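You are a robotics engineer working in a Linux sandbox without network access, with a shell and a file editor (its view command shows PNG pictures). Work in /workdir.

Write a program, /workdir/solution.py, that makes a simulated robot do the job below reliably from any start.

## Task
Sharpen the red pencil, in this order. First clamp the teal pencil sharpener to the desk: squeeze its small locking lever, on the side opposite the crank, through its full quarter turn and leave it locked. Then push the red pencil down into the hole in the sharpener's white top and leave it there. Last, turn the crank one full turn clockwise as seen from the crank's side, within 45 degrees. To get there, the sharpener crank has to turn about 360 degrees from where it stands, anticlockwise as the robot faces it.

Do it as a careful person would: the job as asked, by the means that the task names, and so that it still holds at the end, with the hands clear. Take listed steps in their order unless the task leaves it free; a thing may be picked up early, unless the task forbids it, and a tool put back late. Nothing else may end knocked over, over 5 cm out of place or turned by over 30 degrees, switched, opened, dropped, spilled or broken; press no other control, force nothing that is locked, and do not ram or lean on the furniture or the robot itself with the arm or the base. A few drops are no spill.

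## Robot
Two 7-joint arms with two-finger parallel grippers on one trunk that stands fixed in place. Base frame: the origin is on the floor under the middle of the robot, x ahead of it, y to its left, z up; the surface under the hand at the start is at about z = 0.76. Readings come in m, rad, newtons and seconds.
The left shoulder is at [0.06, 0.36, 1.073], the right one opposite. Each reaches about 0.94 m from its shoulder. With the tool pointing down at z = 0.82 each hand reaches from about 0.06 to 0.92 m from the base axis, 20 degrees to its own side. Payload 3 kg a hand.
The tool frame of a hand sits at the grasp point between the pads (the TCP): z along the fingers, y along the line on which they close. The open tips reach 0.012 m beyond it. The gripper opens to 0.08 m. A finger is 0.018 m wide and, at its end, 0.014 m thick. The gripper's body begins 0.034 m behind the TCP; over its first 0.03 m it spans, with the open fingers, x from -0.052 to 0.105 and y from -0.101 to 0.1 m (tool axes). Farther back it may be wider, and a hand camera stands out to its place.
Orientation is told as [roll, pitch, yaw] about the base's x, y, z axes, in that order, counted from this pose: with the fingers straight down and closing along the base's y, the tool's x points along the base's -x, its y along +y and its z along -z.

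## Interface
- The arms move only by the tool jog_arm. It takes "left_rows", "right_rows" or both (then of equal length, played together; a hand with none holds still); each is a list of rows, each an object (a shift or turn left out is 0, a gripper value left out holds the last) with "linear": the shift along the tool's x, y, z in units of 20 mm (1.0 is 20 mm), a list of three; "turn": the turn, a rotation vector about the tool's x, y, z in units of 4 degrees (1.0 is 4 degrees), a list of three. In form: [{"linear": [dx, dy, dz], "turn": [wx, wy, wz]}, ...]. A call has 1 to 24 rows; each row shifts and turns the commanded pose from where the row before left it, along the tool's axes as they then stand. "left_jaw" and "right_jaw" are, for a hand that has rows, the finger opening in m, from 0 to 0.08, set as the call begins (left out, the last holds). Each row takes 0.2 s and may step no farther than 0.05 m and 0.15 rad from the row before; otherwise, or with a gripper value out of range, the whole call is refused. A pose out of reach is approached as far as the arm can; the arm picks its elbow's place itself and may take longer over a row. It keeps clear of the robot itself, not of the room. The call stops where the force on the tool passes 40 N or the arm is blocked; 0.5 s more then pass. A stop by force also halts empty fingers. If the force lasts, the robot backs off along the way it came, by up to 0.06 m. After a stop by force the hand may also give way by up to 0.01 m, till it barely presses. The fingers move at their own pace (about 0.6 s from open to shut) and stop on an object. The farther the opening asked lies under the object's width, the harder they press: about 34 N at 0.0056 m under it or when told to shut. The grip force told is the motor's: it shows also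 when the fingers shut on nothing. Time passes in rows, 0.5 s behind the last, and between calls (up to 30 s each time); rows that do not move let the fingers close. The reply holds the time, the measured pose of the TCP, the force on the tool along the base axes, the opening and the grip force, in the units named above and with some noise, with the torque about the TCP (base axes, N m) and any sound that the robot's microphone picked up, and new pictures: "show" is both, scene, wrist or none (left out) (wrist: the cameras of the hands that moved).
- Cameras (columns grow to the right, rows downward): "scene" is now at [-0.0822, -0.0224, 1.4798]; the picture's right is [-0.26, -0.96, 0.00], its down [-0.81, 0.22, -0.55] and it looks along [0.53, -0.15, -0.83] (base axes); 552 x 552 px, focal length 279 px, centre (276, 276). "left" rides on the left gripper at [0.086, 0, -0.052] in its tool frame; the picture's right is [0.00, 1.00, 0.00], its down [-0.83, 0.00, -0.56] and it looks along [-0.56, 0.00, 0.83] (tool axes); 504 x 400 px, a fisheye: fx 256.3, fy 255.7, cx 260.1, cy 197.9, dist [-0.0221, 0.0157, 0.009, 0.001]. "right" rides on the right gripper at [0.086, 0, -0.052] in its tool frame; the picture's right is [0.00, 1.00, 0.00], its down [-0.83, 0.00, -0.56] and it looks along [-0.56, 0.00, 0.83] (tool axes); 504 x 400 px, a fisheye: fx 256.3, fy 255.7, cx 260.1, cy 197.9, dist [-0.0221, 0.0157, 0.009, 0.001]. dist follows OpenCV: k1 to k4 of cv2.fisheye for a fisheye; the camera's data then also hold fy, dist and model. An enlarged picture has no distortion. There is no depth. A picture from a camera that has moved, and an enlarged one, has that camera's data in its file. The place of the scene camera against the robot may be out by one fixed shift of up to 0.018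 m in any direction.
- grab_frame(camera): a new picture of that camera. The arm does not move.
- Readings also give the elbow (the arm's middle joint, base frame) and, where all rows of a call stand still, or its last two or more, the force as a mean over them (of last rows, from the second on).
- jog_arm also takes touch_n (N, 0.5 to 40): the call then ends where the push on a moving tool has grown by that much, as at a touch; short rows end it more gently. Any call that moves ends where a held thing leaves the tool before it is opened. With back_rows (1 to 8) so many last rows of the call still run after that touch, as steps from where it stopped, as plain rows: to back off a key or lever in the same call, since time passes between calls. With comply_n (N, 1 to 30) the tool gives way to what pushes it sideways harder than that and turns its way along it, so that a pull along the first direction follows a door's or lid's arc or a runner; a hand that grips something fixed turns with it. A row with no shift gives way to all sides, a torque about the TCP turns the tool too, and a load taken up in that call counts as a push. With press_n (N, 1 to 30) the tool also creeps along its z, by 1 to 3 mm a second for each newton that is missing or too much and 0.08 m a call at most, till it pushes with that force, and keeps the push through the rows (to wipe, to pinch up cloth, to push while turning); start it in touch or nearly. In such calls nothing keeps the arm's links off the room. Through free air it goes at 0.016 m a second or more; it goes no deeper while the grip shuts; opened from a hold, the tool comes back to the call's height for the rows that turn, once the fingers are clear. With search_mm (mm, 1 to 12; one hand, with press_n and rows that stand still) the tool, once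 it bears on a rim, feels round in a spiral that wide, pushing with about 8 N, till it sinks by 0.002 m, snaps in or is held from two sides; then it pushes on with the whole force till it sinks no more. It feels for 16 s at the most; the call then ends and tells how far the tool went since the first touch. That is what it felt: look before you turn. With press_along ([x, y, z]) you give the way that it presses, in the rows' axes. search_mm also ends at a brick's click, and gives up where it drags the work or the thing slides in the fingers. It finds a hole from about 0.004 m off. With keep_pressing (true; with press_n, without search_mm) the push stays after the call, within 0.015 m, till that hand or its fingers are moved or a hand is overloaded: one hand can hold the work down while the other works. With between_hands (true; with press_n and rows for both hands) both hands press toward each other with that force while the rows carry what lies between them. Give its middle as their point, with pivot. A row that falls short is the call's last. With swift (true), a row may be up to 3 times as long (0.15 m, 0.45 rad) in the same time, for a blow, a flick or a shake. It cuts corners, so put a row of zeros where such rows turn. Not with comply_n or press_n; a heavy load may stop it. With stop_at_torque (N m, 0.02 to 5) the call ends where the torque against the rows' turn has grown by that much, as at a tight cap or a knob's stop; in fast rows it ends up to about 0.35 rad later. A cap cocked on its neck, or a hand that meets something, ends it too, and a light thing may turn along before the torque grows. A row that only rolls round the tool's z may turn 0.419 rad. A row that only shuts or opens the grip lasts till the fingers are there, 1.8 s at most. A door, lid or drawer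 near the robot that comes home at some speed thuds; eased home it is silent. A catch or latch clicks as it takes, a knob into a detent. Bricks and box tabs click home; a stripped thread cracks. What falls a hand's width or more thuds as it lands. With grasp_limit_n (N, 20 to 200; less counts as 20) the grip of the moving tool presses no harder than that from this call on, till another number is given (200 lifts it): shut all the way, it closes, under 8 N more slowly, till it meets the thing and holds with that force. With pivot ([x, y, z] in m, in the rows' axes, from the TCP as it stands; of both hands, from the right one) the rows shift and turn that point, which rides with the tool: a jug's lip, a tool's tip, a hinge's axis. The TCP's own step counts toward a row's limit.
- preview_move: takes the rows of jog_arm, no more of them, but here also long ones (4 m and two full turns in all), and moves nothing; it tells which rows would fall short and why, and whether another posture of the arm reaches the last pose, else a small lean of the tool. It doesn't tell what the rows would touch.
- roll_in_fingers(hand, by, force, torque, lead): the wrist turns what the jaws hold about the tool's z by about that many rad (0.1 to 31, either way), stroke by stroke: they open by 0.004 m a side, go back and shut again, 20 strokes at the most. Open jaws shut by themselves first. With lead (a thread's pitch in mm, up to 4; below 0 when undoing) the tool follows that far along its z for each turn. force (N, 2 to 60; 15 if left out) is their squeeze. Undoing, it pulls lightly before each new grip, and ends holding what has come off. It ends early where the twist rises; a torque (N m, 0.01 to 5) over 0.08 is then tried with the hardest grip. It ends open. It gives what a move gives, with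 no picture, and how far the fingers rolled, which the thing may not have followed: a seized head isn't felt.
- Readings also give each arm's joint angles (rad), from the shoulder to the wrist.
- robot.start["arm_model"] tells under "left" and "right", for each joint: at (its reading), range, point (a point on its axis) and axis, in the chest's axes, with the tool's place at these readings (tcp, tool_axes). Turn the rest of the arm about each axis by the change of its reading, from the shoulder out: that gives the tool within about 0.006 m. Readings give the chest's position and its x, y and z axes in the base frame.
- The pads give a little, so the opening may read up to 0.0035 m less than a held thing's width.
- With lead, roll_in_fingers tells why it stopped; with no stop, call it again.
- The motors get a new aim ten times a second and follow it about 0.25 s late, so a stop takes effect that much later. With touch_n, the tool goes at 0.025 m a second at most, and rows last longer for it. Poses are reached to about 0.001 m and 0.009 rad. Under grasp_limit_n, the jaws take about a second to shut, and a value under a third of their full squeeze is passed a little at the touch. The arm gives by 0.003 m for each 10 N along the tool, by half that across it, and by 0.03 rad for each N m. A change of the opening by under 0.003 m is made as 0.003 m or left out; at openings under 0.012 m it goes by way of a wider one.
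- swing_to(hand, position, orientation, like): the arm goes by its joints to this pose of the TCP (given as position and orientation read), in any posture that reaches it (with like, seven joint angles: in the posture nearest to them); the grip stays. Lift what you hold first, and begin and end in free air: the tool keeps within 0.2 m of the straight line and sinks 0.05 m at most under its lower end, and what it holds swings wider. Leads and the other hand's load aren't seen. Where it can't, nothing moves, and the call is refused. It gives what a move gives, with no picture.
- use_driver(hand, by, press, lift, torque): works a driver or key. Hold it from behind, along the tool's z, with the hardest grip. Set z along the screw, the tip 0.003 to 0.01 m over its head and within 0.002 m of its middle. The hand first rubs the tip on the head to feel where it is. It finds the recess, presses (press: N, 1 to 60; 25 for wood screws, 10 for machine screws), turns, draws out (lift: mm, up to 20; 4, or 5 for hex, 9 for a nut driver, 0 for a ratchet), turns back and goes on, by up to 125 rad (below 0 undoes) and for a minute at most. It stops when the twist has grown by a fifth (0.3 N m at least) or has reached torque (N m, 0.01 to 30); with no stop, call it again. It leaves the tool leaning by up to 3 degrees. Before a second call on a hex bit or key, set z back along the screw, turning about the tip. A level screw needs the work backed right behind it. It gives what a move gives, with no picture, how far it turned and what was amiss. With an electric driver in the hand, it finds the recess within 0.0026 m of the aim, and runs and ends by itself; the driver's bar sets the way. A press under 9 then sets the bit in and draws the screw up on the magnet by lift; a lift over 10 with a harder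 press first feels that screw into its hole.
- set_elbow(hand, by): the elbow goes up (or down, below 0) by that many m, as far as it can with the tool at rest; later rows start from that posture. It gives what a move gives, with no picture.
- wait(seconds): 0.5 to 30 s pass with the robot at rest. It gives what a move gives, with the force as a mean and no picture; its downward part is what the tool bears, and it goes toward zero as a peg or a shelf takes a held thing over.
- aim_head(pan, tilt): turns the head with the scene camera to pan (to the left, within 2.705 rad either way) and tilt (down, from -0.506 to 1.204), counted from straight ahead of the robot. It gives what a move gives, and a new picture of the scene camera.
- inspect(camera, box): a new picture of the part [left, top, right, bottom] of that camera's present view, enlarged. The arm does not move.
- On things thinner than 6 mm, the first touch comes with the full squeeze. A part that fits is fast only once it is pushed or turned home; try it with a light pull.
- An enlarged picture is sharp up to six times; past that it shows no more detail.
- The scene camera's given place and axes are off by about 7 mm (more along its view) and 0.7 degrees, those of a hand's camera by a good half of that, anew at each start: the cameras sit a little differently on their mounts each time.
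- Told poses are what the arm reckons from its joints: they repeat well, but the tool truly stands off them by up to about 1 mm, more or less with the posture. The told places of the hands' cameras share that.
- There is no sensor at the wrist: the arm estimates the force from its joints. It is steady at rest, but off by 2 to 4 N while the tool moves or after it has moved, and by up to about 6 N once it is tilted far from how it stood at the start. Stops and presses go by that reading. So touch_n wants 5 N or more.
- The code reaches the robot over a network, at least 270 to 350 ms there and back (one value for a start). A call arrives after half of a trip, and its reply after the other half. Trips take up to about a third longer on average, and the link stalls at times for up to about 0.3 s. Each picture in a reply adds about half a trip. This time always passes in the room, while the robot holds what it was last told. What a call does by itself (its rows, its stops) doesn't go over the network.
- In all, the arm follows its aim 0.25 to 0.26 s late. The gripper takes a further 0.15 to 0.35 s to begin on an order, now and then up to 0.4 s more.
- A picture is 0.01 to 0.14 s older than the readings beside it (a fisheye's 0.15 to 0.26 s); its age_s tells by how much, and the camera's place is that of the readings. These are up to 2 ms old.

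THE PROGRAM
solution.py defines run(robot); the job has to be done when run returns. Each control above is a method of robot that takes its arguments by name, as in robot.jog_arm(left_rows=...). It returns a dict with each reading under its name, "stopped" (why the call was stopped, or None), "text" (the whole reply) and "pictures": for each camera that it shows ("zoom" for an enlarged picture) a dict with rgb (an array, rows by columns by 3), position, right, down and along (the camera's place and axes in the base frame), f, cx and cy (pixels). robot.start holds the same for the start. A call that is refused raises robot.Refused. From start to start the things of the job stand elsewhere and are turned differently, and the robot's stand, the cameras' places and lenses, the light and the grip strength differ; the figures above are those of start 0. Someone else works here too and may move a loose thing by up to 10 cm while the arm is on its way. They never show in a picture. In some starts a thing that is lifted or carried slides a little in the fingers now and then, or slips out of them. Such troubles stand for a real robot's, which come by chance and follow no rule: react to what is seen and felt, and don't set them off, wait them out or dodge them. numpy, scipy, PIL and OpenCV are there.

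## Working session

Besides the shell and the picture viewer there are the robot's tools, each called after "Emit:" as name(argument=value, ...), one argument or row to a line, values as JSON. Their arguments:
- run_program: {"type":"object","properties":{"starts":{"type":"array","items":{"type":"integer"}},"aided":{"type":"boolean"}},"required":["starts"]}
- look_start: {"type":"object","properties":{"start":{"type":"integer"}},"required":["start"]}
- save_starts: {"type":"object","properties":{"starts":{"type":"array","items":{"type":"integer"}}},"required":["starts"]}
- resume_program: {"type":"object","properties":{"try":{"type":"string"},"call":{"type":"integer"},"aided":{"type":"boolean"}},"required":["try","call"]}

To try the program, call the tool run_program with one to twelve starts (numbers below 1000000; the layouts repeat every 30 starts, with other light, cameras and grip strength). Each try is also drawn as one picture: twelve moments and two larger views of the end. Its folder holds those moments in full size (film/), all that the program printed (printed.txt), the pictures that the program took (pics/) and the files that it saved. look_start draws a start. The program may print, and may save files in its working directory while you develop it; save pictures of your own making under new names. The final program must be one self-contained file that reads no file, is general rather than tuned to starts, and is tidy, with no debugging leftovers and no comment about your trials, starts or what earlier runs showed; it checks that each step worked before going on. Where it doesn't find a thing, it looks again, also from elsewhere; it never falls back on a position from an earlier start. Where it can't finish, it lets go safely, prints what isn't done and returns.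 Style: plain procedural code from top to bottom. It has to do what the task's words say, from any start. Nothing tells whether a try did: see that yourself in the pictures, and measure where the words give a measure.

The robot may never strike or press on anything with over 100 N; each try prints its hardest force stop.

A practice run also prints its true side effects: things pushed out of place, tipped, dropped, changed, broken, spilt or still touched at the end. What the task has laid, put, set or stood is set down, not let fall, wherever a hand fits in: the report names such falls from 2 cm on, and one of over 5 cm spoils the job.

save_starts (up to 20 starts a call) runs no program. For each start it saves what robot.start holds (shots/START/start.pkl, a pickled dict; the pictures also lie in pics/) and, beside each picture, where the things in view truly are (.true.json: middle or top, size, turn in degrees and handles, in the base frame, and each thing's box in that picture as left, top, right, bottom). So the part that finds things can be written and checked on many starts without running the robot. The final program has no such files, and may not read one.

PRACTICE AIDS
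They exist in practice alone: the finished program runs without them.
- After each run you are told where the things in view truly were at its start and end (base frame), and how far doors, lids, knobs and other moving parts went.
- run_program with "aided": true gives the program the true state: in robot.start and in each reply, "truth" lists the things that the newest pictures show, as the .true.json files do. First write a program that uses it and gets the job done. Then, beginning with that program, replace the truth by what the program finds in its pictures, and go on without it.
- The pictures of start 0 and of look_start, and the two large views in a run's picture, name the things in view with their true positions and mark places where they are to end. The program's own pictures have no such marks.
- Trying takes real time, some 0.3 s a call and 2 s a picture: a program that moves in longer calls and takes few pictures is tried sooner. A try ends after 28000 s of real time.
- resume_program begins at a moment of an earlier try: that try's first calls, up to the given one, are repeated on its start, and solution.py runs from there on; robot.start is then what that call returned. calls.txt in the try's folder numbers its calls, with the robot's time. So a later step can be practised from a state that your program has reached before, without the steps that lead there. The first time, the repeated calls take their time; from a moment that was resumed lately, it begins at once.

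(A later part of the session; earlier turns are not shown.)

Emit:
run_program(
  starts=[62,75,81,69,64,86,71,77],
)

```text
start 62: the program ran to its end; ended at 438 s after 175 calls; force stops 0; side effects: none; picture: runs/039_start62/film.png
truly, at the start (base frame, m): suction lever middle [0.631, 0.045, 0.803], turned to 0.0 degrees (shut 0.0, open 90.0); coloured pencil middle [0.328, -0.179, 0.763], turned 156.0 degrees; sharpener hole top [0.637, 0.089, 0.845], turned 173.0 degrees; sharpener crank middle [0.644, 0.141, 0.851], turned to 0.0 degrees (shut 0.0, open 360.0); dial middle [0.74, -0.11, 0.808], turned to 0.0 degrees (shut 0.0, open 355.0); rubber stamp middle [0.67, -0.22, 0.799], turned -78.0 degrees; reading timer middle [0.74, -0.11, 0.777], turned -90.0 degrees; reading record card middle [0.56, -0.295, 0.76], turned -90.0 degrees; pencil sharpener middle [0.637, 0.089, 0.82], turned 173.0 degrees; scribbled card middle [0.6, 0.31, 0.76], its own corners [[0.544, 0.359, 0.76], [0.583, 0.238, 0.76], [0.656, 0.261, 0.76], [0.617, 0.382, 0.76]], 100% lying open; the mystery of the old mill cover middle [0.462, 0.518, 0.804], turned to -0.0 degrees (shut 0.0, open 178.0); ink pad middle [0.734, -0.32, 0.767], turned 0.0 degrees; paperback book middle [0.462, 0.518, 0.799], turned -49.0 degrees; hattie and the kite cover middle [0.46, 0.516, 0.794], turned to -0.0 degrees (shut 0.0, open 178.0); paperback book middle [0.46, 0.516, 0.787], turned -49.0 degrees; sponge middle [0.86, -0.13, 0.776]
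truly, at the end (base frame, m): suction lever middle [0.631, 0.044, 0.803], turned to 0.0 degrees (shut 0.0, open 90.0); coloured pencil middle [0.636, 0.085, 0.919], turned 78.0 degrees; sharpener hole top [0.637, 0.089, 0.845], turned 173.0 degrees; sharpener crank middle [0.644, 0.14, 0.851], turned to 0.0 degrees (shut 0.0, open 360.0); coloured pencil middle [0.38, -0.451, 0.763], turned 90.0 degrees; coloured pencil middle [0.45, -0.401, 0.763], turned 90.0 degrees; the mystery of the old mill cover middle [0.462, 0.518, 0.804], turned to -0.0 degrees (shut 0.0, open 178.0); paperback book middle [0.462, 0.518, 0.799], turned -49.0 degrees; hattie and the kite cover middle [0.46, 0.516, 0.794], turned to -0.0 degrees (shut 0.0, open 178.0); notepad middle [0.56, -0.44, 0.764], turned -88.0 degrees; paperback book middle [0.46, 0.516, 0.787], turned -49.0 degrees; paperback book middle [0.46, 0.516, 0.778], turned -49.0 degrees; felt board eraser middle [0.555, -0.56, 0.776], turned 8.0 degrees; paperback book middle [0.459, 0.515, 0.772], turned -48.0 degrees; the lilac summer cover middle [0.458, 0.514, 0.769], turned to -0.0 degrees (shut 0.0, open 178.0); paperback book middle [0.457, 0.514, 0.764], turned -49.0 degrees
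truly, parts that move: suction lever turns from 0 (shut) to 90 (open) degrees: 0 at the start, 0 to 0 on the way, 0 at the end; sharpener crank turns from 0 (shut) to 360 (open) degrees: 0 at the start, 0 to 0 on the way, 0 at the end; dial turns from 0 (shut) to 355 (open) degrees: 0 at the start, 0 to 0 on the way, 0 at the end; the mystery of the old mill cover turns from 0 (shut) to 178 (open) degrees: -0 at the start, -0 to -0 on the way, -0 at the end; hattie and the kite cover turns from 0 (shut) to 178 (open) degrees: -0 at the start, -0 to -0 on the way, -0 at the end; puzzle club cover turns from 0 (shut) to 178 (open) degrees: -0 at the start, -0 to -0 on the way, -0 at the end; the lilac summer cover turns from 0 (shut) to 178 (open) degrees: -0 at the start, -0 to -0 on the way, -0 at the end; winding key turns from 0 (shut) to 1440 (open) degrees: -0 at the start, -0 to -0 on the way, -0 at the end
Setback: the pencil is no longer where it was
Setback: the pencil is no longer where it was
Setback: the pencil is no longer where it was
Not done: the lever or the pencil has not stayed in place.

start 75: the program ran to its end; ended at 226 s after 102 calls; force stops 0; side effects: none; picture: runs/039_start75/film.png
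truly, at the start (base frame, m): suction lever middle [0.564, 0.142, 0.803], turned to 0.0 degrees (shut 0.0, open 90.0); coloured pencil middle [0.328, -0.231, 0.763], turned -167.0 degrees; sharpener hole top [0.606, 0.126, 0.845], turned 70.0 degrees; sharpener crank middle [0.655, 0.108, 0.851], turned to 0.0 degrees (shut 0.0, open 360.0); pencil sharpener middle [0.606, 0.126, 0.82], turned 70.0 degrees; scribbled card middle [0.6, 0.31, 0.76], its own corners [[0.544, 0.359, 0.76], [0.583, 0.238, 0.76], [0.656, 0.261, 0.76], [0.617, 0.382, 0.76]], 100% lying open; shavings tray middle [0.602, 0.116, 0.789], turned 70.0 degrees; dial middle [0.74, -0.11, 0.808], turned to 0.0 degrees (shut 0.0, open 355.0); rubber stamp middle [0.67, -0.22, 0.799], turned -78.0 degrees; reading timer middle [0.74, -0.11, 0.777], turned -90.0 degrees; desk lamp middle [0.865, 0.075, 0.988], turned -20.0 degrees; reading record card middle [0.56, -0.295, 0.76], turned -90.0 degrees; the mystery of the old mill cover middle [0.462, 0.518, 0.804], turned to -0.0 degrees (shut 0.0, open 178.0); paperback book middle [0.462, 0.518, 0.799], turned -49.0 degrees; hattie and the kite cover middle [0.46, 0.516, 0.794], turned to -0.0 degrees (shut 0.0, open 178.0); ink pad middle [0.734, -0.32, 0.767], turned 0.0 degrees
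truly, at the end (base frame, m): suction lever middle [0.564, 0.142, 0.803], turned to 0.0 degrees (shut 0.0, open 90.0); coloured pencil middle [0.606, 0.127, 0.919], turned 122.0 degrees; sharpener hole top [0.606, 0.126, 0.845], turned 70.0 degrees; sharpener crank middle [0.655, 0.108, 0.851], turned to -0.0 degrees (shut 0.0, open 360.0); coloured pencil middle [0.38, -0.451, 0.763], turned 90.0 degrees; coloured pencil middle [0.45, -0.401, 0.763], turned 90.0 degrees; the mystery of the old mill cover middle [0.462, 0.518, 0.804], turned to -0.0 degrees (shut 0.0, open 178.0); paperback book middle [0.462, 0.518, 0.799], turned -49.0 degrees; hattie and the kite cover middle [0.46, 0.516, 0.794], turned to -0.0 degrees (shut 0.0, open 178.0); paperback book middle [0.46, 0.516, 0.787], turned -49.0 degrees; notepad middle [0.56, -0.44, 0.764], turned -88.0 degrees; paperback book middle [0.46, 0.516, 0.778], turned -49.0 degrees; felt board eraser middle [0.555, -0.56, 0.776], turned 8.0 degrees; paperback book middle [0.459, 0.515, 0.772], turned -48.0 degrees; the lilac summer cover middle [0.458, 0.514, 0.769], turned to -0.0 degrees (shut 0.0, open 178.0); paperback book middle [0.457, 0.514, 0.764], turned -49.0 degrees
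truly, parts that move: suction lever turns from 0 (shut) to 90 (open) degrees: 0 at the start, 0 to 0 on the way, 0 at the end; sharpener crank turns from 0 (shut) to 360 (open) degrees: 0 at the start, 0 to 0 on the way, -0 at the end; dial turns from 0 (shut) to 355 (open) degrees: 0 at the start, 0 to 0 on the way, 0 at the end; the mystery of the old mill cover turns from 0 (shut) to 178 (open) degrees: -0 at the start, -0 to -0 on the way, -0 at the end; hattie and the kite cover turns from 0 (shut) to 178 (open) degrees: -0 at the start, -0 to -0 on the way, -0 at the end; puzzle club cover turns from 0 (shut) to 178 (open) degrees: -0 at the start, -0 to -0 on the way, -0 at the end; the lilac summer cover turns from 0 (shut) to 178 (open) degrees: -0 at the start, -0 to -0 on the way, -0 at the end; winding key turns from 0 (shut) to 1440 (open) degrees: -0 at the start, -0 to -0 on the way, -0 at the end
Not done: the lever or the pencil has not stayed in place.

start 81: the program ran to its end; ended at 261 s after 119 calls; force stops 0; side effects: none; picture: runs/039_start81/film.png
truly, at the start (base frame, m): suction lever middle [0.688, 0.111, 0.803], turned to 0.0 degrees (shut 0.0, open 90.0); coloured pencil middle [0.335, -0.021, 0.763], turned 86.0 degrees; sharpener hole top [0.643, 0.109, 0.845], turned -87.0 degrees; sharpener crank middle [0.591, 0.107, 0.851], turned to 0.0 degrees (shut 0.0, open 360.0); the mystery of the old mill cover middle [0.462, 0.468, 0.804], turned to -0.0 degrees (shut 0.0, open 178.0); paperback book middle [0.462, 0.468, 0.799], turned -49.0 degrees; hattie and the kite cover middle [0.46, 0.466, 0.794], turned to -0.0 degrees (shut 0.0, open 178.0); dial middle [0.74, -0.16, 0.808], turned to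 0.0 degrees (shut 0.0, open 355.0); paperback book middle [0.46, 0.466, 0.787], turned -49.0 degrees; rubber stamp middle [0.67, -0.27, 0.799], turned -78.0 degrees; tied bunch of flowers middle [0.326, 0.658, 0.993], turned 0.0 degrees; paperback book middle [0.46, 0.466, 0.778], turned -49.0 degrees; puzzle club cover middle [0.459, 0.465, 0.775], turned to -0.0 degrees (shut 0.0, open 178.0); paperback book middle [0.459, 0.465, 0.772], turned -48.0 degrees; the lilac summer cover middle [0.458, 0.464, 0.769], turned to -0.0 degrees (shut 0.0, open 178.0); paperback book middle [0.457, 0.464, 0.764], turned -49.0 degrees
truly, at the end (base frame, m): coloured pencil middle [0.638, 0.105, 0.918], turned 43.0 degrees; sharpener hole top [0.643, 0.109, 0.845], turned -87.0 degrees; sharpener crank middle [0.591, 0.107, 0.851], turned to 0.0 degrees (shut 0.0, open 360.0); the mystery of the old mill cover middle [0.462, 0.468, 0.804], turned to -0.0 degrees (shut 0.0, open 178.0); coloured pencil middle [0.45, -0.451, 0.763], turned 90.0 degrees; coloured pencil middle [0.38, -0.501, 0.763], turned 90.0 degrees; paperback book middle [0.462, 0.468, 0.799], turned -49.0 degrees; hattie and the kite cover middle [0.46, 0.466, 0.794], turned to -0.0 degrees (shut 0.0, open 178.0); tied bunch of flowers middle [0.326, 0.658, 0.993], turned 0.0 degrees; paperback book middle [0.46, 0.466, 0.787], turned -49.0 degrees; the secret orchard cover middle [0.46, 0.466, 0.781], turned to -0.0 degrees (shut 0.0, open 178.0); paperback book middle [0.46, 0.466, 0.778], turned -49.0 degrees; puzzle club cover middle [0.459, 0.465, 0.775], turned to -0.0 degrees (shut 0.0, open 178.0); paperback book middle [0.459, 0.465, 0.772], turned -48.0 degrees; the lilac summer cover middle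 [0.458, 0.464, 0.769], turned to -0.0 degrees (shut 0.0, open 178.0); paperback book middle [0.457, 0.464, 0.764], turned -49.0 degrees
truly, parts that move: suction lever turns from 0 (shut) to 90 (open) degrees: 0 at the start, 0 to 0 on the way, 0 at the end; sharpener crank turns from 0 (shut) to 360 (open) degrees: 0 at the start, 0 to 0 on the way, 0 at the end; the mystery of the old mill cover turns from 0 (shut) to 178 (open) degrees: -0 at the start, -0 to -0 on the way, -0 at the end; hattie and the kite cover turns from 0 (shut) to 178 (open) degrees: -0 at the start, -0 to -0 on the way, -0 at the end; dial turns from 0 (shut) to 355 (open) degrees: 0 at the start, 0 to 0 on the way, 0 at the end; puzzle club cover turns from 0 (shut) to 178 (open) degrees: -0 at the start, -0 to -0 on the way, -0 at the end; the lilac summer cover turns from 0 (shut) to 178 (open) degrees: -0 at the start, -0 to -0 on the way, -0 at the end; winding key turns from 0 (shut) to 1440 (open) degrees: -0 at the start, -0 to -0 on the way, -0 at the end
Setback: the left arm was stopped on its way: stopped in row 6 (left hand): the held thing left the tool; the commanded pose is now the measured one
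Not done: the lever or the pencil has not stayed in place.

start 69: the program ran to its end; ended at 317 s after 130 calls; force stops 0; side effects: none; picture: runs/039_start69/film.png
truly, at the start (base frame, m): suction lever middle [0.677, 0.058, 0.803], turned to 0.0 degrees (shut 0.0, open 90.0); coloured pencil middle [0.264, -0.08, 0.763], turned -103.0 degrees; sharpener hole top [0.635, 0.043, 0.845], turned -70.0 degrees; sharpener crank middle [0.586, 0.025, 0.851], turned to 0.0 degrees (shut 0.0, open 360.0); rubber stamp middle [0.67, -0.22, 0.799], turned -78.0 degrees; dial middle [0.74, -0.11, 0.808], turned to 0.0 degrees (shut 0.0, open 355.0); pencil sharpener middle [0.635, 0.043, 0.82], turned -70.0 degrees; reading timer middle [0.74, -0.11, 0.777], turned -90.0 degrees; reading record card middle [0.56, -0.295, 0.76], turned -90.0 degrees; shavings tray middle [0.631, 0.053, 0.789], turned -70.0 degrees; scribbled card middle [0.6, 0.31, 0.76], its own corners [[0.544, 0.359, 0.76], [0.583, 0.238, 0.76], [0.656, 0.261, 0.76], [0.617, 0.382, 0.76]], 100% lying open; desk lamp middle [0.865, 0.075, 0.988], turned -20.0 degrees; ink pad middle [0.734, -0.32, 0.767], turned 0.0 degrees; sponge middle [0.86, -0.13, 0.776]; ink pad lid middle [0.81, -0.32, 0.772], turned to 180.0 degrees (shut 0.0, open 180.0); coin middle [0.68, -0.41, 0.761], turned 0.0 degrees
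truly, at the end (base frame, m): coloured pencil middle [0.638, 0.039, 0.919], turned 132.0 degrees; sharpener hole top [0.635, 0.043, 0.845], turned -70.0 degrees; sharpener crank middle [0.586, 0.025, 0.851], turned to 0.0 degrees (shut 0.0, open 360.0); coloured pencil middle [0.38, -0.451, 0.763], turned 90.0 degrees; coloured pencil middle [0.45, -0.401, 0.763], turned 90.0 degrees; the mystery of the old mill cover middle [0.462, 0.518, 0.804], turned to -0.0 degrees (shut 0.0, open 178.0); paperback book middle [0.462, 0.518, 0.799], turned -49.0 degrees; hattie and the kite cover middle [0.46, 0.516, 0.794], turned to -0.0 degrees (shut 0.0, open 178.0); paperback book middle [0.46, 0.516, 0.787], turned -49.0 degrees; notepad middle [0.56, -0.44, 0.764], turned -88.0 degrees; paperback book middle [0.46, 0.516, 0.778], turned -49.0 degrees; paperback book middle [0.459, 0.515, 0.772], turned -48.0 degrees; felt board eraser middle [0.555, -0.56, 0.776], turned 8.0 degrees; the lilac summer cover middle [0.458, 0.514, 0.769], turned to -0.0 degrees (shut 0.0, open 178.0); paperback book middle [0.457, 0.514, 0.764], turned -49.0 degrees; tied bunch of flowers middle [0.326, 0.708, 0.993], turned 0.0 degrees
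truly, parts that move: suction lever turns from 0 (shut) to 90 (open) degrees: 0 at the start, 0 to 0 on the way, 0 at the end; sharpener crank turns from 0 (shut) to 360 (open) degrees: 0 at the start, 0 to 0 on the way, 0 at the end; dial turns from 0 (shut) to 355 (open) degrees: 0 at the start, 0 to 0 on the way, 0 at the end; ink pad lid turns from 0 (shut) to 180 (open) degrees: 180 at the start, 180 to 180 on the way, 180 at the end; the mystery of the old mill cover turns from 0 (shut) to 178 (open) degrees: -0 at the start, -0 to -0 on the way, -0 at the end; hattie and the kite cover turns from 0 (shut) to 178 (open) degrees: -0 at the start, -0 to -0 on the way, -0 at the end; puzzle club cover turns from 0 (shut) to 178 (open) degrees: -0 at the start, -0 to -0 on the way, -0 at the end; the lilac summer cover turns from 0 (shut) to 178 (open) degrees: -0 at the start, -0 to -0 on the way, -0 at the end
Setback: the pencil is no longer where it was
Setback: the pencil is no longer where it was
Not done: the lever or the pencil has not stayed in place.

start 64: the program ran to its end; ended at 605 s after 238 calls; force stops 0; side effects: none; picture: runs/039_start64/film.png
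truly, at the start (base frame, m): suction lever middle [0.6, 0.195, 0.803], turned to 0.0 degrees (shut 0.0, open 90.0); coloured pencil middle [0.423, 0.178, 0.763], turned 107.0 degrees; sharpener hole top [0.6, 0.15, 0.845], turned 0.0 degrees; sharpener crank middle [0.6, 0.098, 0.851], turned to 0.0 degrees (shut 0.0, open 360.0); the mystery of the old mill cover middle [0.462, 0.518, 0.804], turned to -0.0 degrees (shut 0.0, open 178.0); paperback book middle [0.462, 0.518, 0.799], turned -49.0 degrees; hattie and the kite cover middle [0.46, 0.516, 0.794], turned to -0.0 degrees (shut 0.0, open 178.0); paperback book middle [0.46, 0.516, 0.787], turned -49.0 degrees; paperback book middle [0.46, 0.516, 0.778], turned -49.0 degrees; puzzle club cover middle [0.459, 0.515, 0.775], turned to -0.0 degrees (shut 0.0, open 178.0); tied bunch of flowers middle [0.326, 0.708, 0.993], turned 0.0 degrees; paperback book middle [0.459, 0.515, 0.772], turned -48.0 degrees; the lilac summer cover middle [0.458, 0.514, 0.769], turned to -0.0 degrees (shut 0.0, open 178.0); paperback book middle [0.457, 0.514, 0.764], turned -49.0 degrees; scribbled card middle [0.6, 0.31, 0.76], its own corners [[0.544, 0.359, 0.76], [0.583, 0.238, 0.76], [0.656, 0.261, 0.76], [0.617, 0.382, 0.76]], 100% lying open; pencil sharpener middle [0.6, 0.15, 0.82], turned 0.0 degrees
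truly, at the end (base frame, m): suction lever middle [0.6, 0.195, 0.803], turned to 0.0 degrees (shut 0.0, open 90.0); coloured pencil middle [0.6, 0.157, 0.918], turned -94.0 degrees; sharpener hole top [0.6, 0.15, 0.845], turned 0.0 degrees; sharpener crank middle [0.6, 0.098, 0.851], turned to 0.0 degrees (shut 0.0, open 360.0); coloured pencil middle [0.38, -0.451, 0.763], turned 90.0 degrees; coloured pencil middle [0.45, -0.401, 0.763], turned 90.0 degrees; the mystery of the old mill cover middle [0.462, 0.518, 0.804], turned to -0.0 degrees (shut 0.0, open 178.0); paperback book middle [0.462, 0.518, 0.799], turned -49.0 degrees; hattie and the kite cover middle [0.46, 0.516, 0.794], turned to -0.0 degrees (shut 0.0, open 178.0); paperback book middle [0.46, 0.516, 0.787], turned -49.0 degrees; notepad middle [0.56, -0.44, 0.764], turned -88.0 degrees; pencil sharpener middle [0.6, 0.15, 0.82], turned 0.0 degrees; paperback book middle [0.46, 0.516, 0.778], turned -49.0 degrees; paperback book middle [0.459, 0.515, 0.772], turned -48.0 degrees; felt board eraser middle [0.555, -0.56, 0.776], turned 8.0 degrees; the lilac summer cover middle [0.458, 0.514, 0.769], turned to -0.0 degrees (shut 0.0, open 178.0)
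truly, parts that move: suction lever turns from 0 (shut) to 90 (open) degrees: 0 at the start, 0 to 0 on the way, 0 at the end; sharpener crank turns from 0 (shut) to 360 (open) degrees: 0 at the start, 0 to 0 on the way, 0 at the end; the mystery of the old mill cover turns from 0 (shut) to 178 (open) degrees: -0 at the start, -0 to -0 on the way, -0 at the end; hattie and the kite cover turns from 0 (shut) to 178 (open) degrees: -0 at the start, -0 to -0 on the way, -0 at the end; puzzle club cover turns from 0 (shut) to 178 (open) degrees: -0 at the start, -0 to -0 on the way, -0 at the end; the lilac summer cover turns from 0 (shut) to 178 (open) degrees: -0 at the start, -0 to -0 on the way, -0 at the end; winding key turns from 0 (shut) to 1440 (open) degrees: -0 at the start, -0 to -0 on the way, -0 at the end; music box lid turns from 0 (shut) to 100 (open) degrees: -0 at the start, -0 to -0 on the way, -0 at the end
Setback: the left arm was stopped on its way: stopped in row 16 (left hand): the held thing left the tool; the commanded pose is now the measured one
Setback: the pencil is no longer where it was
Setback: the left arm was stopped on its way: stopped in row 4 (left hand): the held thing left the tool; the commanded pose is now the measured one
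Setback: the left arm was stopped on its way: stopped in row 4 (left hand): the held thing left the tool; the commanded pose is now the measured one
Setback: the pencil in the fingers is not to be seen
Setback: the left arm was stopped on its way: stopped in row 11 (left hand): the held thing left the tool; the commanded pose is now the measured one
Not done: the lever or the pencil has not stayed in place.

start 86: the program ran to its end; ended at 275 s after 121 calls; force stops 0; side effects: none; picture: runs/039_start86/film.png
truly, at the start (base frame, m): suction lever middle [0.604, 0.005, 0.803], turned to 0.0 degrees (shut 0.0, open 90.0); coloured pencil middle [0.326, -0.246, 0.763], turned 73.0 degrees; sharpener hole top [0.634, 0.038, 0.845], turned 138.0 degrees; sharpener crank middle [0.669, 0.077, 0.851], turned to 0.0 degrees (shut 0.0, open 360.0); pencil sharpener middle [0.634, 0.038, 0.82], turned 138.0 degrees; scribbled card middle [0.6, 0.26, 0.76], its own corners [[0.544, 0.309, 0.76], [0.583, 0.188, 0.76], [0.656, 0.211, 0.76], [0.617, 0.332, 0.76]], 100% lying open; rubber stamp middle [0.67, -0.27, 0.799], turned -78.0 degrees; shavings tray middle [0.642, 0.031, 0.789], turned 138.0 degrees; reading record card middle [0.56, -0.345, 0.76], turned -90.0 degrees; dial middle [0.74, -0.16, 0.808], turned to 0.0 degrees (shut 0.0, open 355.0); desk lamp middle [0.865, 0.025, 0.988], turned -20.0 degrees; reading timer middle [0.74, -0.16, 0.777], turned -90.0 degrees; coloured pencil middle [0.45, -0.451, 0.763], turned 90.0 degrees; the mystery of the old mill cover middle [0.462, 0.468, 0.804], turned to -0.0 degrees (shut 0.0, open 178.0); paperback book middle [0.462, 0.468, 0.799], turned -49.0 degrees; hattie and the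 kite cover middle [0.46, 0.466, 0.794], turned to -0.0 degrees (shut 0.0, open 178.0)
truly, at the end (base frame, m): suction lever middle [0.604, 0.005, 0.803], turned to 0.0 degrees (shut 0.0, open 90.0); coloured pencil middle [0.635, 0.038, 0.919], turned -176.0 degrees; sharpener hole top [0.634, 0.038, 0.845], turned 138.0 degrees; sharpener crank middle [0.669, 0.077, 0.851], turned to -0.0 degrees (shut 0.0, open 360.0); the mystery of the old mill cover middle [0.462, 0.468, 0.804], turned to -0.0 degrees (shut 0.0, open 178.0); coloured pencil middle [0.45, -0.451, 0.763], turned 90.0 degrees; coloured pencil middle [0.38, -0.501, 0.763], turned 90.0 degrees; paperback book middle [0.462, 0.468, 0.799], turned -49.0 degrees; hattie and the kite cover middle [0.46, 0.466, 0.794], turned to -0.0 degrees (shut 0.0, open 178.0); tied bunch of flowers middle [0.325, 0.663, 0.992], turned -8.0 degrees; paperback book middle [0.46, 0.466, 0.787], turned -49.0 degrees; the secret orchard cover middle [0.46, 0.466, 0.781], turned to -0.0 degrees (shut 0.0, open 178.0); paperback book middle [0.46, 0.466, 0.778], turned -49.0 degrees; puzzle club cover middle [0.459, 0.465, 0.775], turned to -0.0 degrees (shut 0.0, open 178.0); paperback book middle [0.459, 0.465, 0.772], turned -48.0 degrees; the lilac summer cover middle [0.458, 0.464, 0.769], turned to -0.0 degrees (shut 0.0, open 178.0)
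truly, parts that move: suction lever turns from 0 (shut) to 90 (open) degrees: 0 at the start, 0 to 0 on the way, 0 at the end; sharpener crank turns from 0 (shut) to 360 (open) degrees: 0 at the start, 0 to 0 on the way, -0 at the end; dial turns from 0 (shut) to 355 (open) degrees: 0 at the start, 0 to 0 on the way, 0 at the end; the mystery of the old mill cover turns from 0 (shut) to 178 (open) degrees: -0 at the start, -0 to -0 on the way, -0 at the end; hattie and the kite cover turns from 0 (shut) to 178 (open) degrees: -0 at the start, -0 to -0 on the way, -0 at the end; puzzle club cover turns from 0 (shut) to 178 (open) degrees: -0 at the start, -0 to -0 on the way, -0 at the end; the lilac summer cover turns from 0 (shut) to 178 (open) degrees: -0 at the start, -0 to -0 on the way, -0 at the end; winding key turns from 0 (shut) to 1440 (open) degrees: -0 at the start, -0 to -0 on the way, -0 at the end
Setback: the left arm was stopped on its way: stopped in row 3 (left hand): the held thing left the tool; the commanded pose is now the measured one
Not done: the lever or the pencil has not stayed in place.

start 71: the program ran to its end; ended at 220 s after 101 calls; force stops 0; side effects: none; picture: runs/039_start71/film.png
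truly, at the start (base frame, m): suction lever middle [0.63, 0.021, 0.803], turned to 0.0 degrees (shut 0.0, open 90.0); coloured pencil middle [0.343, 0.113, 0.763], turned -28.0 degrees; sharpener hole top [0.618, -0.022, 0.845], turned -15.0 degrees; sharpener crank middle [0.605, -0.072, 0.851], turned to 0.0 degrees (shut 0.0, open 360.0); rubber stamp middle [0.67, -0.22, 0.799], turned -78.0 degrees; dial middle [0.74, -0.11, 0.808], turned to 0.0 degrees (shut 0.0, open 355.0); reading record card middle [0.56, -0.295, 0.76], turned -90.0 degrees; pencil sharpener middle [0.618, -0.022, 0.82], turned -15.0 degrees; scribbled card middle [0.6, 0.31, 0.76], its own corners [[0.544, 0.359, 0.76], [0.583, 0.238, 0.76], [0.656, 0.261, 0.76], [0.617, 0.382, 0.76]], 100% lying open; ink pad middle [0.734, -0.32, 0.767], turned 0.0 degrees; reading timer middle [0.74, -0.11, 0.777], turned -90.0 degrees; shavings tray middle [0.607, -0.019, 0.789], turned -15.0 degrees; coin middle [0.68, -0.41, 0.761], turned 0.0 degrees; ink pad lid middle [0.81, -0.32, 0.772], turned to 180.0 degrees (shut 0.0, open 180.0); notepad middle [0.56, -0.44, 0.764], turned -88.0 degrees; coin middle [0.72, -0.435, 0.761], turned 30.0 degrees
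truly, at the end (base frame, m): suction lever middle [0.63, 0.021, 0.803], turned to 0.0 degrees (shut 0.0, open 90.0); coloured pencil middle [0.618, -0.025, 0.919], turned 83.0 degrees; sharpener hole top [0.618, -0.022, 0.845], turned -15.0 degrees; sharpener crank middle [0.605, -0.072, 0.851], turned to 0.0 degrees (shut 0.0, open 360.0); coloured pencil middle [0.38, -0.451, 0.763], turned 90.0 degrees; coloured pencil middle [0.45, -0.401, 0.763], turned 90.0 degrees; the mystery of the old mill cover middle [0.462, 0.518, 0.804], turned to -0.0 degrees (shut 0.0, open 178.0); paperback book middle [0.462, 0.518, 0.799], turned -49.0 degrees; hattie and the kite cover middle [0.46, 0.516, 0.794], turned to -0.0 degrees (shut 0.0, open 178.0); notepad middle [0.56, -0.44, 0.764], turned -88.0 degrees; paperback book middle [0.46, 0.516, 0.787], turned -49.0 degrees; paperback book middle [0.46, 0.516, 0.778], turned -49.0 degrees; felt board eraser middle [0.555, -0.56, 0.776], turned 8.0 degrees; paperback book middle [0.459, 0.515, 0.772], turned -48.0 degrees; the lilac summer cover middle [0.458, 0.514, 0.769], turned to -0.0 degrees (shut 0.0, open 178.0); paperback book middle [0.457, 0.514, 0.764], turned -49.0 degrees
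truly, parts that move: suction lever turns from 0 (shut) to 90 (open) degrees: 0 at the start, 0 to 0 on the way, 0 at the end; sharpener crank turns from 0 (shut) to 360 (open) degrees: 0 at the start, 0 to 0 on the way, 0 at the end; dial turns from 0 (shut) to 355 (open) degrees: 0 at the start, 0 to 0 on the way, 0 at the end; ink pad lid turns from 0 (shut) to 180 (open) degrees: 180 at the start, 180 to 180 on the way, 180 at the end; the mystery of the old mill cover turns from 0 (shut) to 178 (open) degrees: -0 at the start, -0 to -0 on the way, -0 at the end; hattie and the kite cover turns from 0 (shut) to 178 (open) degrees: -0 at the start, -0 to -0 on the way, -0 at the end; puzzle club cover turns from 0 (shut) to 178 (open) degrees: -0 at the start, -0 to -0 on the way, -0 at the end; the lilac summer cover turns from 0 (shut) to 178 (open) degrees: -0 at the start, -0 to -0 on the way, -0 at the end
Not done: the lever or the pencil has not stayed in place.

start 77: the program ran to its end; ended at 306 s after 122 calls; force stops 0; side effects: none; picture: runs/039_start77/film.png
truly, at the start (base frame, m): suction lever middle [0.655, 0.057, 0.803], turned to 0.0 degrees (shut 0.0, open 90.0); coloured pencil middle [0.304, 0.076, 0.763], turned -128.0 degrees; sharpener hole top [0.61, 0.052, 0.845], turned -83.0 degrees; sharpener crank middle [0.558, 0.046, 0.851], turned to 0.0 degrees (shut 0.0, open 360.0); dial middle [0.74, -0.16, 0.808], turned to 0.0 degrees (shut 0.0, open 355.0); the mystery of the old mill cover middle [0.462, 0.468, 0.804], turned to -0.0 degrees (shut 0.0, open 178.0); paperback book middle [0.462, 0.468, 0.799], turned -49.0 degrees; hattie and the kite cover middle [0.46, 0.466, 0.794], turned to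 -0.0 degrees (shut 0.0, open 178.0); paperback book middle [0.46, 0.466, 0.787], turned -49.0 degrees; pencil sharpener middle [0.61, 0.052, 0.82], turned -83.0 degrees; scribbled card middle [0.6, 0.26, 0.76], its own corners [[0.544, 0.309, 0.76], [0.583, 0.188, 0.76], [0.656, 0.211, 0.76], [0.617, 0.332, 0.76]], 100% lying open; reading timer middle [0.74, -0.16, 0.777], turned -90.0 degrees; paperback book middle [0.46, 0.466, 0.778], turned -49.0 degrees; puzzle club cover middle [0.459, 0.465, 0.775], turned to -0.0 degrees (shut 0.0, open 178.0); paperback book middle [0.459, 0.465, 0.772], turned -48.0 degrees; the lilac summer cover middle [0.458, 0.464, 0.769], turned to -0.0 degrees (shut 0.0, open 178.0)
truly, at the end (base frame, m): suction lever middle [0.655, 0.057, 0.803], turned to 0.0 degrees (shut 0.0, open 90.0); coloured pencil middle [0.61, 0.048, 0.919], turned 93.0 degrees; sharpener hole top [0.61, 0.052, 0.845], turned -84.0 degrees; sharpener crank middle [0.558, 0.046, 0.851], turned to -0.0 degrees (shut 0.0, open 360.0); the mystery of the old mill cover middle [0.462, 0.468, 0.804], turned to -0.0 degrees (shut 0.0, open 178.0); coloured pencil middle [0.45, -0.451, 0.763], turned 90.0 degrees; paperback book middle [0.462, 0.468, 0.799], turned -49.0 degrees; coloured pencil middle [0.38, -0.501, 0.763], turned 90.0 degrees; hattie and the kite cover middle [0.46, 0.466, 0.794], turned to -0.0 degrees (shut 0.0, open 178.0); tied bunch of flowers middle [0.326, 0.658, 0.993], turned 0.0 degrees; paperback book middle [0.46, 0.466, 0.787], turned -49.0 degrees; paperback book middle [0.46, 0.466, 0.778], turned -49.0 degrees; paperback book middle [0.459, 0.465, 0.772], turned -48.0 degrees; the lilac summer cover middle [0.458, 0.464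, 0.769], turned to -0.0 degrees (shut 0.0, open 178.0); paperback book middle [0.457, 0.464, 0.764], turned -49.0 degrees; notepad middle [0.56, -0.49, 0.764], turned -88.0 degrees
truly, parts that move: suction lever turns from 0 (shut) to 90 (open) degrees: 0 at the start, 0 to 0 on the way, 0 at the end; sharpener crank turns from 0 (shut) to 360 (open) degrees: 0 at the start, 0 to 0 on the way, -0 at the end; dial turns from 0 (shut) to 355 (open) degrees: 0 at the start, 0 to 0 on the way, 0 at the end; the mystery of the old mill cover turns from 0 (shut) to 178 (open) degrees: -0 at the start, -0 to -0 on the way, -0 at the end; hattie and the kite cover turns from 0 (shut) to 178 (open) degrees: -0 at the start, -0 to -0 on the way, -0 at the end; puzzle club cover turns from 0 (shut) to 178 (open) degrees: -0 at the start, -0 to -0 on the way, -0 at the end; the lilac summer cover turns from 0 (shut) to 178 (open) degrees: -0 at the start, -0 to -0 on the way, -0 at the end; winding key turns from 0 (shut) to 1440 (open) degrees: -0 at the start, -0 to -0 on the way, -0 at the end
Setback: the pencil is no longer where it was
Not done: the lever or the pencil has not stayed in place.
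```

```bash
cd /workdir && for n in 62 75 81 69 64 86 71 77; do echo "== $n"; grep "PUT\|LAID\|picked\|down\|SETB\|insert\|hover\| in \|close " runs/039_start$n/dbg.txt | cut -c1-110 | awk '{printf "%s\n",$0}' | sed 's/np.float64//g' | grep -v "^[0-9]* in " | head -42; done
```

```text
== 62
100 close right 0 32.524975 [ 327.6  -179.97] [(132.0, (131.5)), 32.52497482299805]
104 PUT [618.96 181.12] 0.09358 0.06934 left 10 0.06577
116 hover [ 323.17 -177.57] [(123.0, (122.5)), 20.80103302001953]
120 hover None [(94.0, (93.5)), 0.0]
120 SETBACK the pencil is no longer where it was
137 close right 0 37.069206 [ 296.76 -125.46] [(132.0, (131.5)), 37.06920623779297]
142 PUT [618.96 181.12] 0.09358 0.06934 left 10 0.1395
154 hover [ 292.49 -123.07] [(122.0, (121.5)), 21.037193298339844]
158 hover None [(106.0, (105.50000000000001)), 0.0]
158 SETBACK the pencil is no longer where it was
175 close right 0 33.15715 [ 296.55 -125.32] [(132.5, (132.0)), 33.15715026855469]
180 PUT [618.96 181.12] 0.09358 0.06934 left 10 0.1154
191 hover [ 292.32 -123.08] [(122.5, (122.0)), 22.977603912353516]
196 hover None [(105.5, (105.00000000000001)), 0.0]
199 down [-0.47  0.42 -0.3 ]
203 picked 0.0066
227 stopped left stopped in row 14 (left hand): the force on the tool changed by as much as was asked; the com
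227 LAID
242 close left 0 23.750402 [616.09 181.3 ] [(129.5, (129.0)), 23.750402450561523]
264 hover [619.67 185.  ] [(122.5, (122.0)), 16.801372528076172]
268 hover None [(105.5, (105.00000000000001)), 0.0]
268 SETBACK the pencil is no longer where it was
294 close left 0 26.71119 [615.75 181.51] [(130.0, (129.5)), 26.71118927001953]
315 hover [619.64 184.9 ] [(123.0, (122.5)), 14.897390365600586]
319 hover None [(106.0, (105.50000000000001)), 0.0]
322 down [-0.21  0.1  -0.5 ]
327 picked 0.0066
332 insert 300  z[-0.92  0.39 -0.  ] yaw60
348 stopped left stopped in row 13 (left hand): the force on the tool changed by as much as was asked; the com
378 close right 0 40.23514 [ 361.5  -150.54] [(131.5, (131.0)), 40.23514175415039]
398 hover [ 360.   -150.94] [(129.5, (129.0)), 43.09202575683594]
402 hover [ 360.25 -150.69] [(129.0, (128.5)), -2.6498794555664062]
405 down [ 0.05 -0.37  0.2 ]
409 picked 0.0066
411 insert 0.1122  z[-0.84  0.54 -0.  ] yaw-130
426 stopped left stopped in row 14 (left hand): the force on the tool changed by as much as was asked; the com
== 75
105 close right 0 31.89367 [ 328.94 -230.68] [(136.0, (135.5)), -31.89366912841797]
109 PUT [524.55 112.42] 0.08315 0.08305 left 29 0.0439
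117 hover [ 328.67 -231.05] [(127.5, (127.0)), -20.711021423339844]
121 hover [ 328.44 -231.18] [(126.0, (125.5)), -28.44357681274414]
124 down [ 0.49  0.04 -0.08]
128 picked 0.0064
149 stopped left stopped in row 13 (left hand): the force on the tool changed by as much as was asked; the com
149 LAID
164 close left 0 43.81994 [521.55 112.4 ] [(128.0, (127.5)), 43.81993865966797]
182 hover [522.9  112.48] [(128.0, (127.5)), 21.124956130981445]
186 hover [522.98 112.71] [(126.5, (126.0)), 24.877532958984375]
189 down [-0.15  0.07 -0.08]
194 picked 0.0064
195 insert 0.03721  z[-0.15 -0.89 -0.42] yaw-120
211 stopped left stopped in row 14 (left hand): the force on the tool changed by as much as was asked; the com
== 81
99 close left 0 32.495876 [333.28 -21.78] [(132.5, (132.0)), 32.49587631225586]
104 PUT [597.05 198.94] 0.1018 0.09434 left 25 0.3873
112 hover [334.65 -21.77] [(134.5, (134.0)), 25.205429077148438]
116 hover [334.52 -21.51] [(136.0, (135.5)), 33.635223388671875]
119 down [ 0.08  1.02 -0.18]
123 picked 0.0064
127 stopped left stopped in row 6 (left hand): the held thing left the tool; the commanded pose is now the mea
127 SETBACK the left arm was stopped on its way: stopped in row 6 (left hand): the held thing left the tool; t
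138 close left 0 41.10979 [351.26  59.69] [(133.0, (132.5)), 41.10979080200195]
141 PUT [597.05 198.94] 0.1018 0.09434 right 16 0.3631
150 hover [352.06  59.94] [(137.5, (137.0)), 0.8156957626342773]
154 hover [351.7   62.53] [(143.0, (142.50000000000003)), -0.8783340454101562]
157 down [-0.76 -0.28 -0.11]
161 picked 0.0064
184 stopped right stopped in row 13 (right hand): the force on the tool changed by as much as was asked; the c
184 LAID
199 close left 0 14.575502 [595.71 199.74] [(135.0, (134.5)), 14.575502395629883]
203 close left 50 36.863678 [595.49 199.92] [(135.0, (134.5)), (134.0, (133.5)), 36.863677
220 hover [595.97 199.07] [(137.5, (137.0)), 0.4739837646484375]
224 hover [597.95 199.39] [(146.5, (146.00000000000003)), -1.6151905059814453]
227 down [-0.02  0.56  0.39]
231 picked 0.0061
233 insert 0  z[ 0.22  0.95 -0.21] yaw80
248 stopped left stopped in row 14 (left hand): the force on the tool changed by as much as was asked; the com
== 69
104 close right 0 40.3849 [265.02 -79.85] [(134.0, (133.5)), -40.3848991394043]
108 PUT [627.73 161.36] 0.1192 0.1068 left 10 0.09567
119 hover [262.15 -86.01] [(119.5, (119.0)), -27.33450698852539]
123 hover None [(103.5, (103.00000000000001)), 0.0]
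123 SETBACK the pencil is no longer where it was
137 close right 0 42.18161 [264.85 -79.84] [(134.0, (133.5)), -42.181610107421875]
142 PUT [627.73 161.36] 0.1192 0.1068 left 10 0.09944
152 hover [262.77 -85.63] [(119.5, (119.0)), -26.276954650878906]
156 hover None [(103.0, (102.50000000000001)), 0.0]
159 down [-0.03 -0.47  0.4 ]
164 picked 0.0061
184 stopped left stopped in row 13 (left hand): the force on the tool changed by as much as was asked; the com
184 LAID
199 close left 0 16.635782 [627.87 162.99] [(136.5, (136.0)), 16.63578224182129]
220 hover [626.78 161.28] [(136.5, (136.0)), 10.516318321228027]
225 hover None [(61.5, (61.0)), 0.0]
225 SETBACK the pencil is no longer where it was
252 close left 0 20.688608 [546.51 142.01] [(136.0, (135.5)), 20.688608169555664]
274 hover [545.28 142.66] [(136.0, (135.5)), -1.914549708366394]
278 hover [544.51 142.39] [(139.5, (139.0)), -2.721172332763672]
281 down [-0.76 -0.49 -0.3 ]
286 picked 0.0065
288 insert 0  z[ 0.18  0.98 -0.  ] yaw-80
303 stopped left stopped in row 14 (left hand): the force on the tool changed by as much as was asked; the com
== 64
102 close left 0 44.68332 [420.76 177.55] [(128.5, (128.0)), 44.683319091796875]
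105 PUT [483.25 144.29] 0.1165 0.1033 left 9 0.7959
116 hover [422.53 177.38] [(129.0, (128.5)), 52.27220153808594]
120 hover [421.94 179.02] [(128.0, (127.5)), 74.6426773071289]
123 down [ 0.01 -0.28 -0.1 ]
127 picked 0.0065
133 stopped left stopped in row 16 (left hand): the held thing left the tool; the commanded pose is now the me
133 SETBACK the left arm was stopped on its way: stopped in row 16 (left hand): the held thing left the tool; 
142 close left 0 55.256752 [410.54 284.88] [(129.0, (128.5)), 55.256752014160156]
146 PUT [483.25 144.29] 0.1165 0.1033 left 9 1.355
154 hover [410.81 284.92] [(128.0, (127.5)), 55.31422805786133]
158 hover [409.33 285.24] [(127.0, (126.5)), 85.16339874267578]
161 down [-0.54 -0.21  0.3 ]
166 picked 0.0065
181 stopped left stopped in row 13 (left hand): the force on the tool changed by as much as was asked; the com
181 LAID
194 close left 0 36.460358 [483.21 148.31] [(129.0, (128.5)), -36.460357666015625]
221 hover [484.77 146.86] [(128.5, (128.0)), -10.784194946289062]
225 hover None [(87.0, (86.50000000000001)), 0.0]
225 SETBACK the pencil is no longer where it was
253 close left 0 43.93528 [488.19 204.97] [(128.5, (128.0)), -43.935279846191406]
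270 hover [491.05 203.88] [(129.0, (128.5)), -21.78461456298828]
274 hover [491.1  203.86] [(127.0, (126.5)), -29.768333435058594]
277 down [ 0.39 -0.09  0.42]
281 stopped left stopped in row 4 (left hand): the held thing left the tool; the commanded pose is now the mea
281 SETBACK the left arm was stopped on its way: stopped in row 4 (left hand): the held thing left the tool; t
308 close left 0 36.04612 [481.51 208.42] [(129.0, (128.5)), -36.046119689941406]
325 hover [483.3  207.97] [(129.5, (129.0)), -3.2536087036132812]
329 hover [484.1  209.91] [(129.0, (128.5)), -0.5461254119873047]
332 down [-0.2  -0.54 -0.2 ]
336 stopped left stopped in row 4 (left hand): the held thing left the tool; the commanded pose is now the mea
336 SETBACK the left arm was stopped on its way: stopped in row 4 (left hand): the held thing left the tool; t
363 close left 0 36.63292 [483.49 207.78] [(129.0, (128.5)), -36.63291931152344]
381 hover [485.3  207.32] [(130.5, (130.0)), -2.902067184448242]
385 hover [486.68 210.1 ] [(131.0, (130.5)), 0.045220375061035156]
388 down [ 0.51 -0.89  0.39]
392 picked 0.0065
394 insert 0  z[ 0.92 -0.34 -0.21] yaw70
442 stopped left stopped in row 13 (left hand): the force on the tool changed by as much as was asked; the com
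442 SETBACK the pencil in the fingers is not to be seen
474 close right 0 39.34048 [ 363.75 -152.74] [(133.0, (132.5)), 39.34048080444336]
495 hover [ 362.75 -151.98] [(128.5, (128.0)), 36.79822540283203]
== 86
101 close right 0 28.507103 [ 325.44 -248.23] [(134.0, (133.5)), 28.507102966308594]
105 PUT [655.82 164.52] 0.1283 0.1263 left 29 0.7616
114 hover [ 325.23 -246.47] [(133.0, (132.5)), 15.969988822937012]
118 hover [ 324.73 -246.3 ] [(134.0, (133.5)), 25.60047149658203]
121 down [ 0.63  0.64 -0.38]
125 picked 0.0063
126 stopped left stopped in row 3 (left hand): the held thing left the tool; the commanded pose is now the mea
126 SETBACK the left arm was stopped on its way: stopped in row 3 (left hand): the held thing left the tool; t
147 close right 0 28.741009 [ 323.34 -250.47] [(134.0, (133.5)), 28.741008758544922]
151 PUT [655.82 164.52] 0.1283 0.1263 left 29 0.7997
159 hover [ 323.08 -248.43] [(133.5, (133.0)), 20.587779998779297]
163 hover [ 322.97 -248.65] [(134.0, (133.5)), 24.68587303161621]
166 down [-0.12  0.83 -0.28]
170 picked 0.0062
192 stopped left stopped in row 13 (left hand): the force on the tool changed by as much as was asked; the com
192 LAID
208 close left 0 14.170603 [655.5  163.95] [(133.5, (133.0)), 14.170602798461914]
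212 close left 50 28.825333 [655.75 164.19] [(133.5, (133.0)), (133.5, (133.0)), 28.825332
232 hover [656.   164.33] [(133.0, (132.5)), 14.065767288208008]
236 hover [655.5  164.41] [(134.0, (133.5)), 25.388296127319336]
239 down [-0.79  0.29 -0.48]
243 picked 0.0062
245 insert 0.03  z[-0.84 -0.34 -0.42] yaw-110
260 stopped left stopped in row 13 (left hand): the force on the tool changed by as much as was asked; the com
== 71
98 close left 0 22.536797 [342.7  114.26] [(137.5, (137.0)), -22.53679656982422]
102 PUT [529.04  -2.16] 0.09153 0.09076 right 29 0.5492
111 hover [342.65 114.12] [(130.0, (129.5)), -19.145492553710938]
115 hover [342.64 114.66] [(129.5, (129.0)), -28.397443771362305]
118 down [-0.67 -0.13 -0.48]
122 picked 0.0063
146 stopped right stopped in row 14 (right hand): the force on the tool changed by as much as was asked; the c
146 LAID
160 close left 0 30.813183 [527.33  -2.63] [(137.5, (137.0)), -30.813182830810547]
178 hover [527.47  -4.54] [(139.5, (139.0)), -18.577404022216797]
182 hover [527.67  -5.04] [(144.5, (144.00000000000003)), -34.17470932006836]
185 down [-0.12  0.72 -0.28]
189 picked 0.0061
191 insert 0  z[ 0.82  0.38 -0.42] yaw-80
207 stopped left stopped in row 14 (left hand): the force on the tool changed by as much as was asked; the com
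== 77
103 close left 0 36.252594 [304.19  76.45] [(133.5, (133.0)), -36.252593994140625]
108 PUT [618.75 -28.8 ] 0.08114 0.07594 left 34 0.4019
118 hover [304.35  78.13] [(134.0, (133.5)), -22.453632354736328]
122 hover [303.97  78.44] [(136.0, (135.5)), -33.07463836669922]
125 down [-0.22  0.15  0.12]
130 picked 0.0062
151 stopped left stopped in row 14 (left hand): the force on the tool changed by as much as was asked; the com
151 LAID
168 close left 0 47.90802 [617.86 -28.35] [(133.5, (133.0)), -47.90802001953125]
190 hover [617.96 -27.86] [(134.0, (133.5)), -21.440776824951172]
194 hover [553.73 -63.85] [(136.5, (136.0)), -5.161294937133789]
194 SETBACK the pencil is no longer where it was
223 close left 0 41.09116 [555.64 -63.65] [(133.5, (133.0)), -41.09115982055664]
258 hover [555.01 -64.52] [(134.5, (134.0)), -6.774476051330566]
262 hover [553.31 -65.21] [(136.5, (136.0)), -9.08659553527832]
266 down [-0.38 -0.42 -0.2 ]
270 picked 0.0064
272 insert 0.4391  z[-0.12 -0.99 -0.  ] yaw-90
292 stopped right stopped in row 14 (right hand): the force on the tool changed by as much as was asked; the c
```

```bash
cd /workdir && cut -c1-140 runs/039_start86/dbg.txt | grep -v " pick "
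```

```text
27 park left [0.01 0.06 0.11 0.16 0.21 0.26 0.31]
51 park right [0.01 0.06 0.11 0.16 0.21 0.26 0.31]
56 spot [632.38  42.83] [0.8  0.79 0.84 0.   0.7  0.66]
71 park left [0.01 0.06 0.11 0.17 0.35 0.26 0.31]
85 park right [0.02 0.06 0.11 0.2  0.31 0.25 0.3 ]
91 swing right [ 0.3  -0.82 -0.39  2.61 -0.29  1.32  0.09]
92 measured [634.12  38.06] err  lever 0 crank 0.1759 q [0.88 0.9  0.91 0.69 0.74 0.82] [] [ 1.6  -1.98  1.54 -0.17 -6.55 -0.3 ]
92 guess scene [ 313.   -249.75]
101 close right 0 28.507103 [ 325.44 -248.23] [(134.0, np.float64(133.5)), 28.507102966308594]
101 park right [0.03 0.06 0.11 0.32 0.37 0.26 0.31]
105 PUT [655.82 164.52] 0.1283 0.1263 left 29 0.7616
114 arrived left [ 1.18  1.07  0.23  0.87 -0.42  1.6  -0.47] off 0.005335 [0.09 0.22 0.42]
114 hover [ 325.23 -246.47] [(133.0, np.float64(132.5)), 15.969988822937012]
118 hover [ 324.73 -246.3 ] [(134.0, np.float64(133.5)), 25.60047149658203]
121 down [ 0.63  0.64 -0.38]
125 picked 0.0063
126 stopped left stopped in row 3 (left hand): the held thing left the tool; the commanded pose is now the measured one [0.1, 0.4, -1.3]
126 SETBACK the left arm was stopped on its way: stopped in row 3 (left hand): the held thing left the tool; the commanded pose is now the m
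130 park left [ 3.14 36.72  3.03  4.3   2.87 11.51 15.42]
136 swing left [-1.78  1.26  2.33  2.55 -0.78  1.68  0.94]
142 guess scene [ 310.   -254.25]
147 close right 0 28.741009 [ 323.34 -250.47] [(134.0, np.float64(133.5)), 28.741008758544922]
147 park right [0.03 0.06 0.11 0.34 0.39 0.26 0.31]
151 PUT [655.82 164.52] 0.1283 0.1263 left 29 0.7997
159 arrived left [ 1.06  1.14  0.51  0.82 -0.66  1.67 -0.41] off 0.0352 [1.22 0.01 0.22]
159 hover [ 323.08 -248.43] [(133.5, np.float64(133.0)), 20.587779998779297]
163 hover [ 322.97 -248.65] [(134.0, np.float64(133.5)), 24.68587303161621]
166 down [-0.12  0.83 -0.28]
170 picked 0.0062
172 park left [ 0.57 10.    0.22  1.7   0.32  6.5   9.3 ]
192 stopped left stopped in row 13 (left hand): the force on the tool changed by as much as was asked; the commanded pose now lies on the ro
192 LAID
196 park left [0.14 0.13 0.31 0.61 1.18 0.28 0.3 ]
203 guess scene [638.5  170.25]
208 close left 0 14.170603 [655.5  163.95] [(133.5, np.float64(133.0)), 14.170602798461914]
212 close left 50 28.825333 [655.75 164.19] [(133.5, np.float64(133.0)), (133.5, np.float64(133.0)), 28.825332641601562]
212 park left [0.01 0.06 0.11 0.16 0.21 0.26 0.31]
232 arrived left [ 0.58  0.31 -0.29  2.38 -0.72  0.07 -2.11] off 0.04362 [-0.14  0.76  0.52]
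232 hover [656.   164.33] [(133.0, np.float64(132.5)), 14.065767288208008]
236 hover [655.5  164.41] [(134.0, np.float64(133.5)), 25.388296127319336]
239 down [-0.79  0.29 -0.48]
243 picked 0.0062
245 insert 0.03  z[-0.84 -0.34 -0.42] yaw-110
253 arrived left [-0.18  0.5   0.5   1.71  0.95  1.29 -2.07] off 0.005943 [-0.01 -0.93 -0.41]
253 over hole scene 0.9057367 [-4.5   5.35 -4.46] 111.5 111
253 held scene [634.02  37.05 985.3    0.11] model [634.02  37.05 983.6    0.11]
255 over hole scene 0.9018785 [-4.51  5.32 -4.47] 112 111.5
255 held scene [633.23  38.2  964.82   0.08] model [633.32  38.45 964.     0.11]
260 stopped left stopped in row 13 (left hand): the force on the tool changed by as much as was asked; the commanded pose now lies on the ro
260 in 0.03098 [1.1, 1.6, 0.7] []
262 in 0.03098 [0.4, 2.2, 11.8] []
267 park left [0.   0.05 0.1  0.15 0.2  0.25 0.3 ]
272 swing left [-0.38 -0.84  0.44  2.61  0.33  1.33 -0.15]
274 over hole scene 0.8809678 [-4.45  5.34 -4.4 ] 122 121.5
274 stands [-0.    0.07 -1.09] 0.1183 []
```

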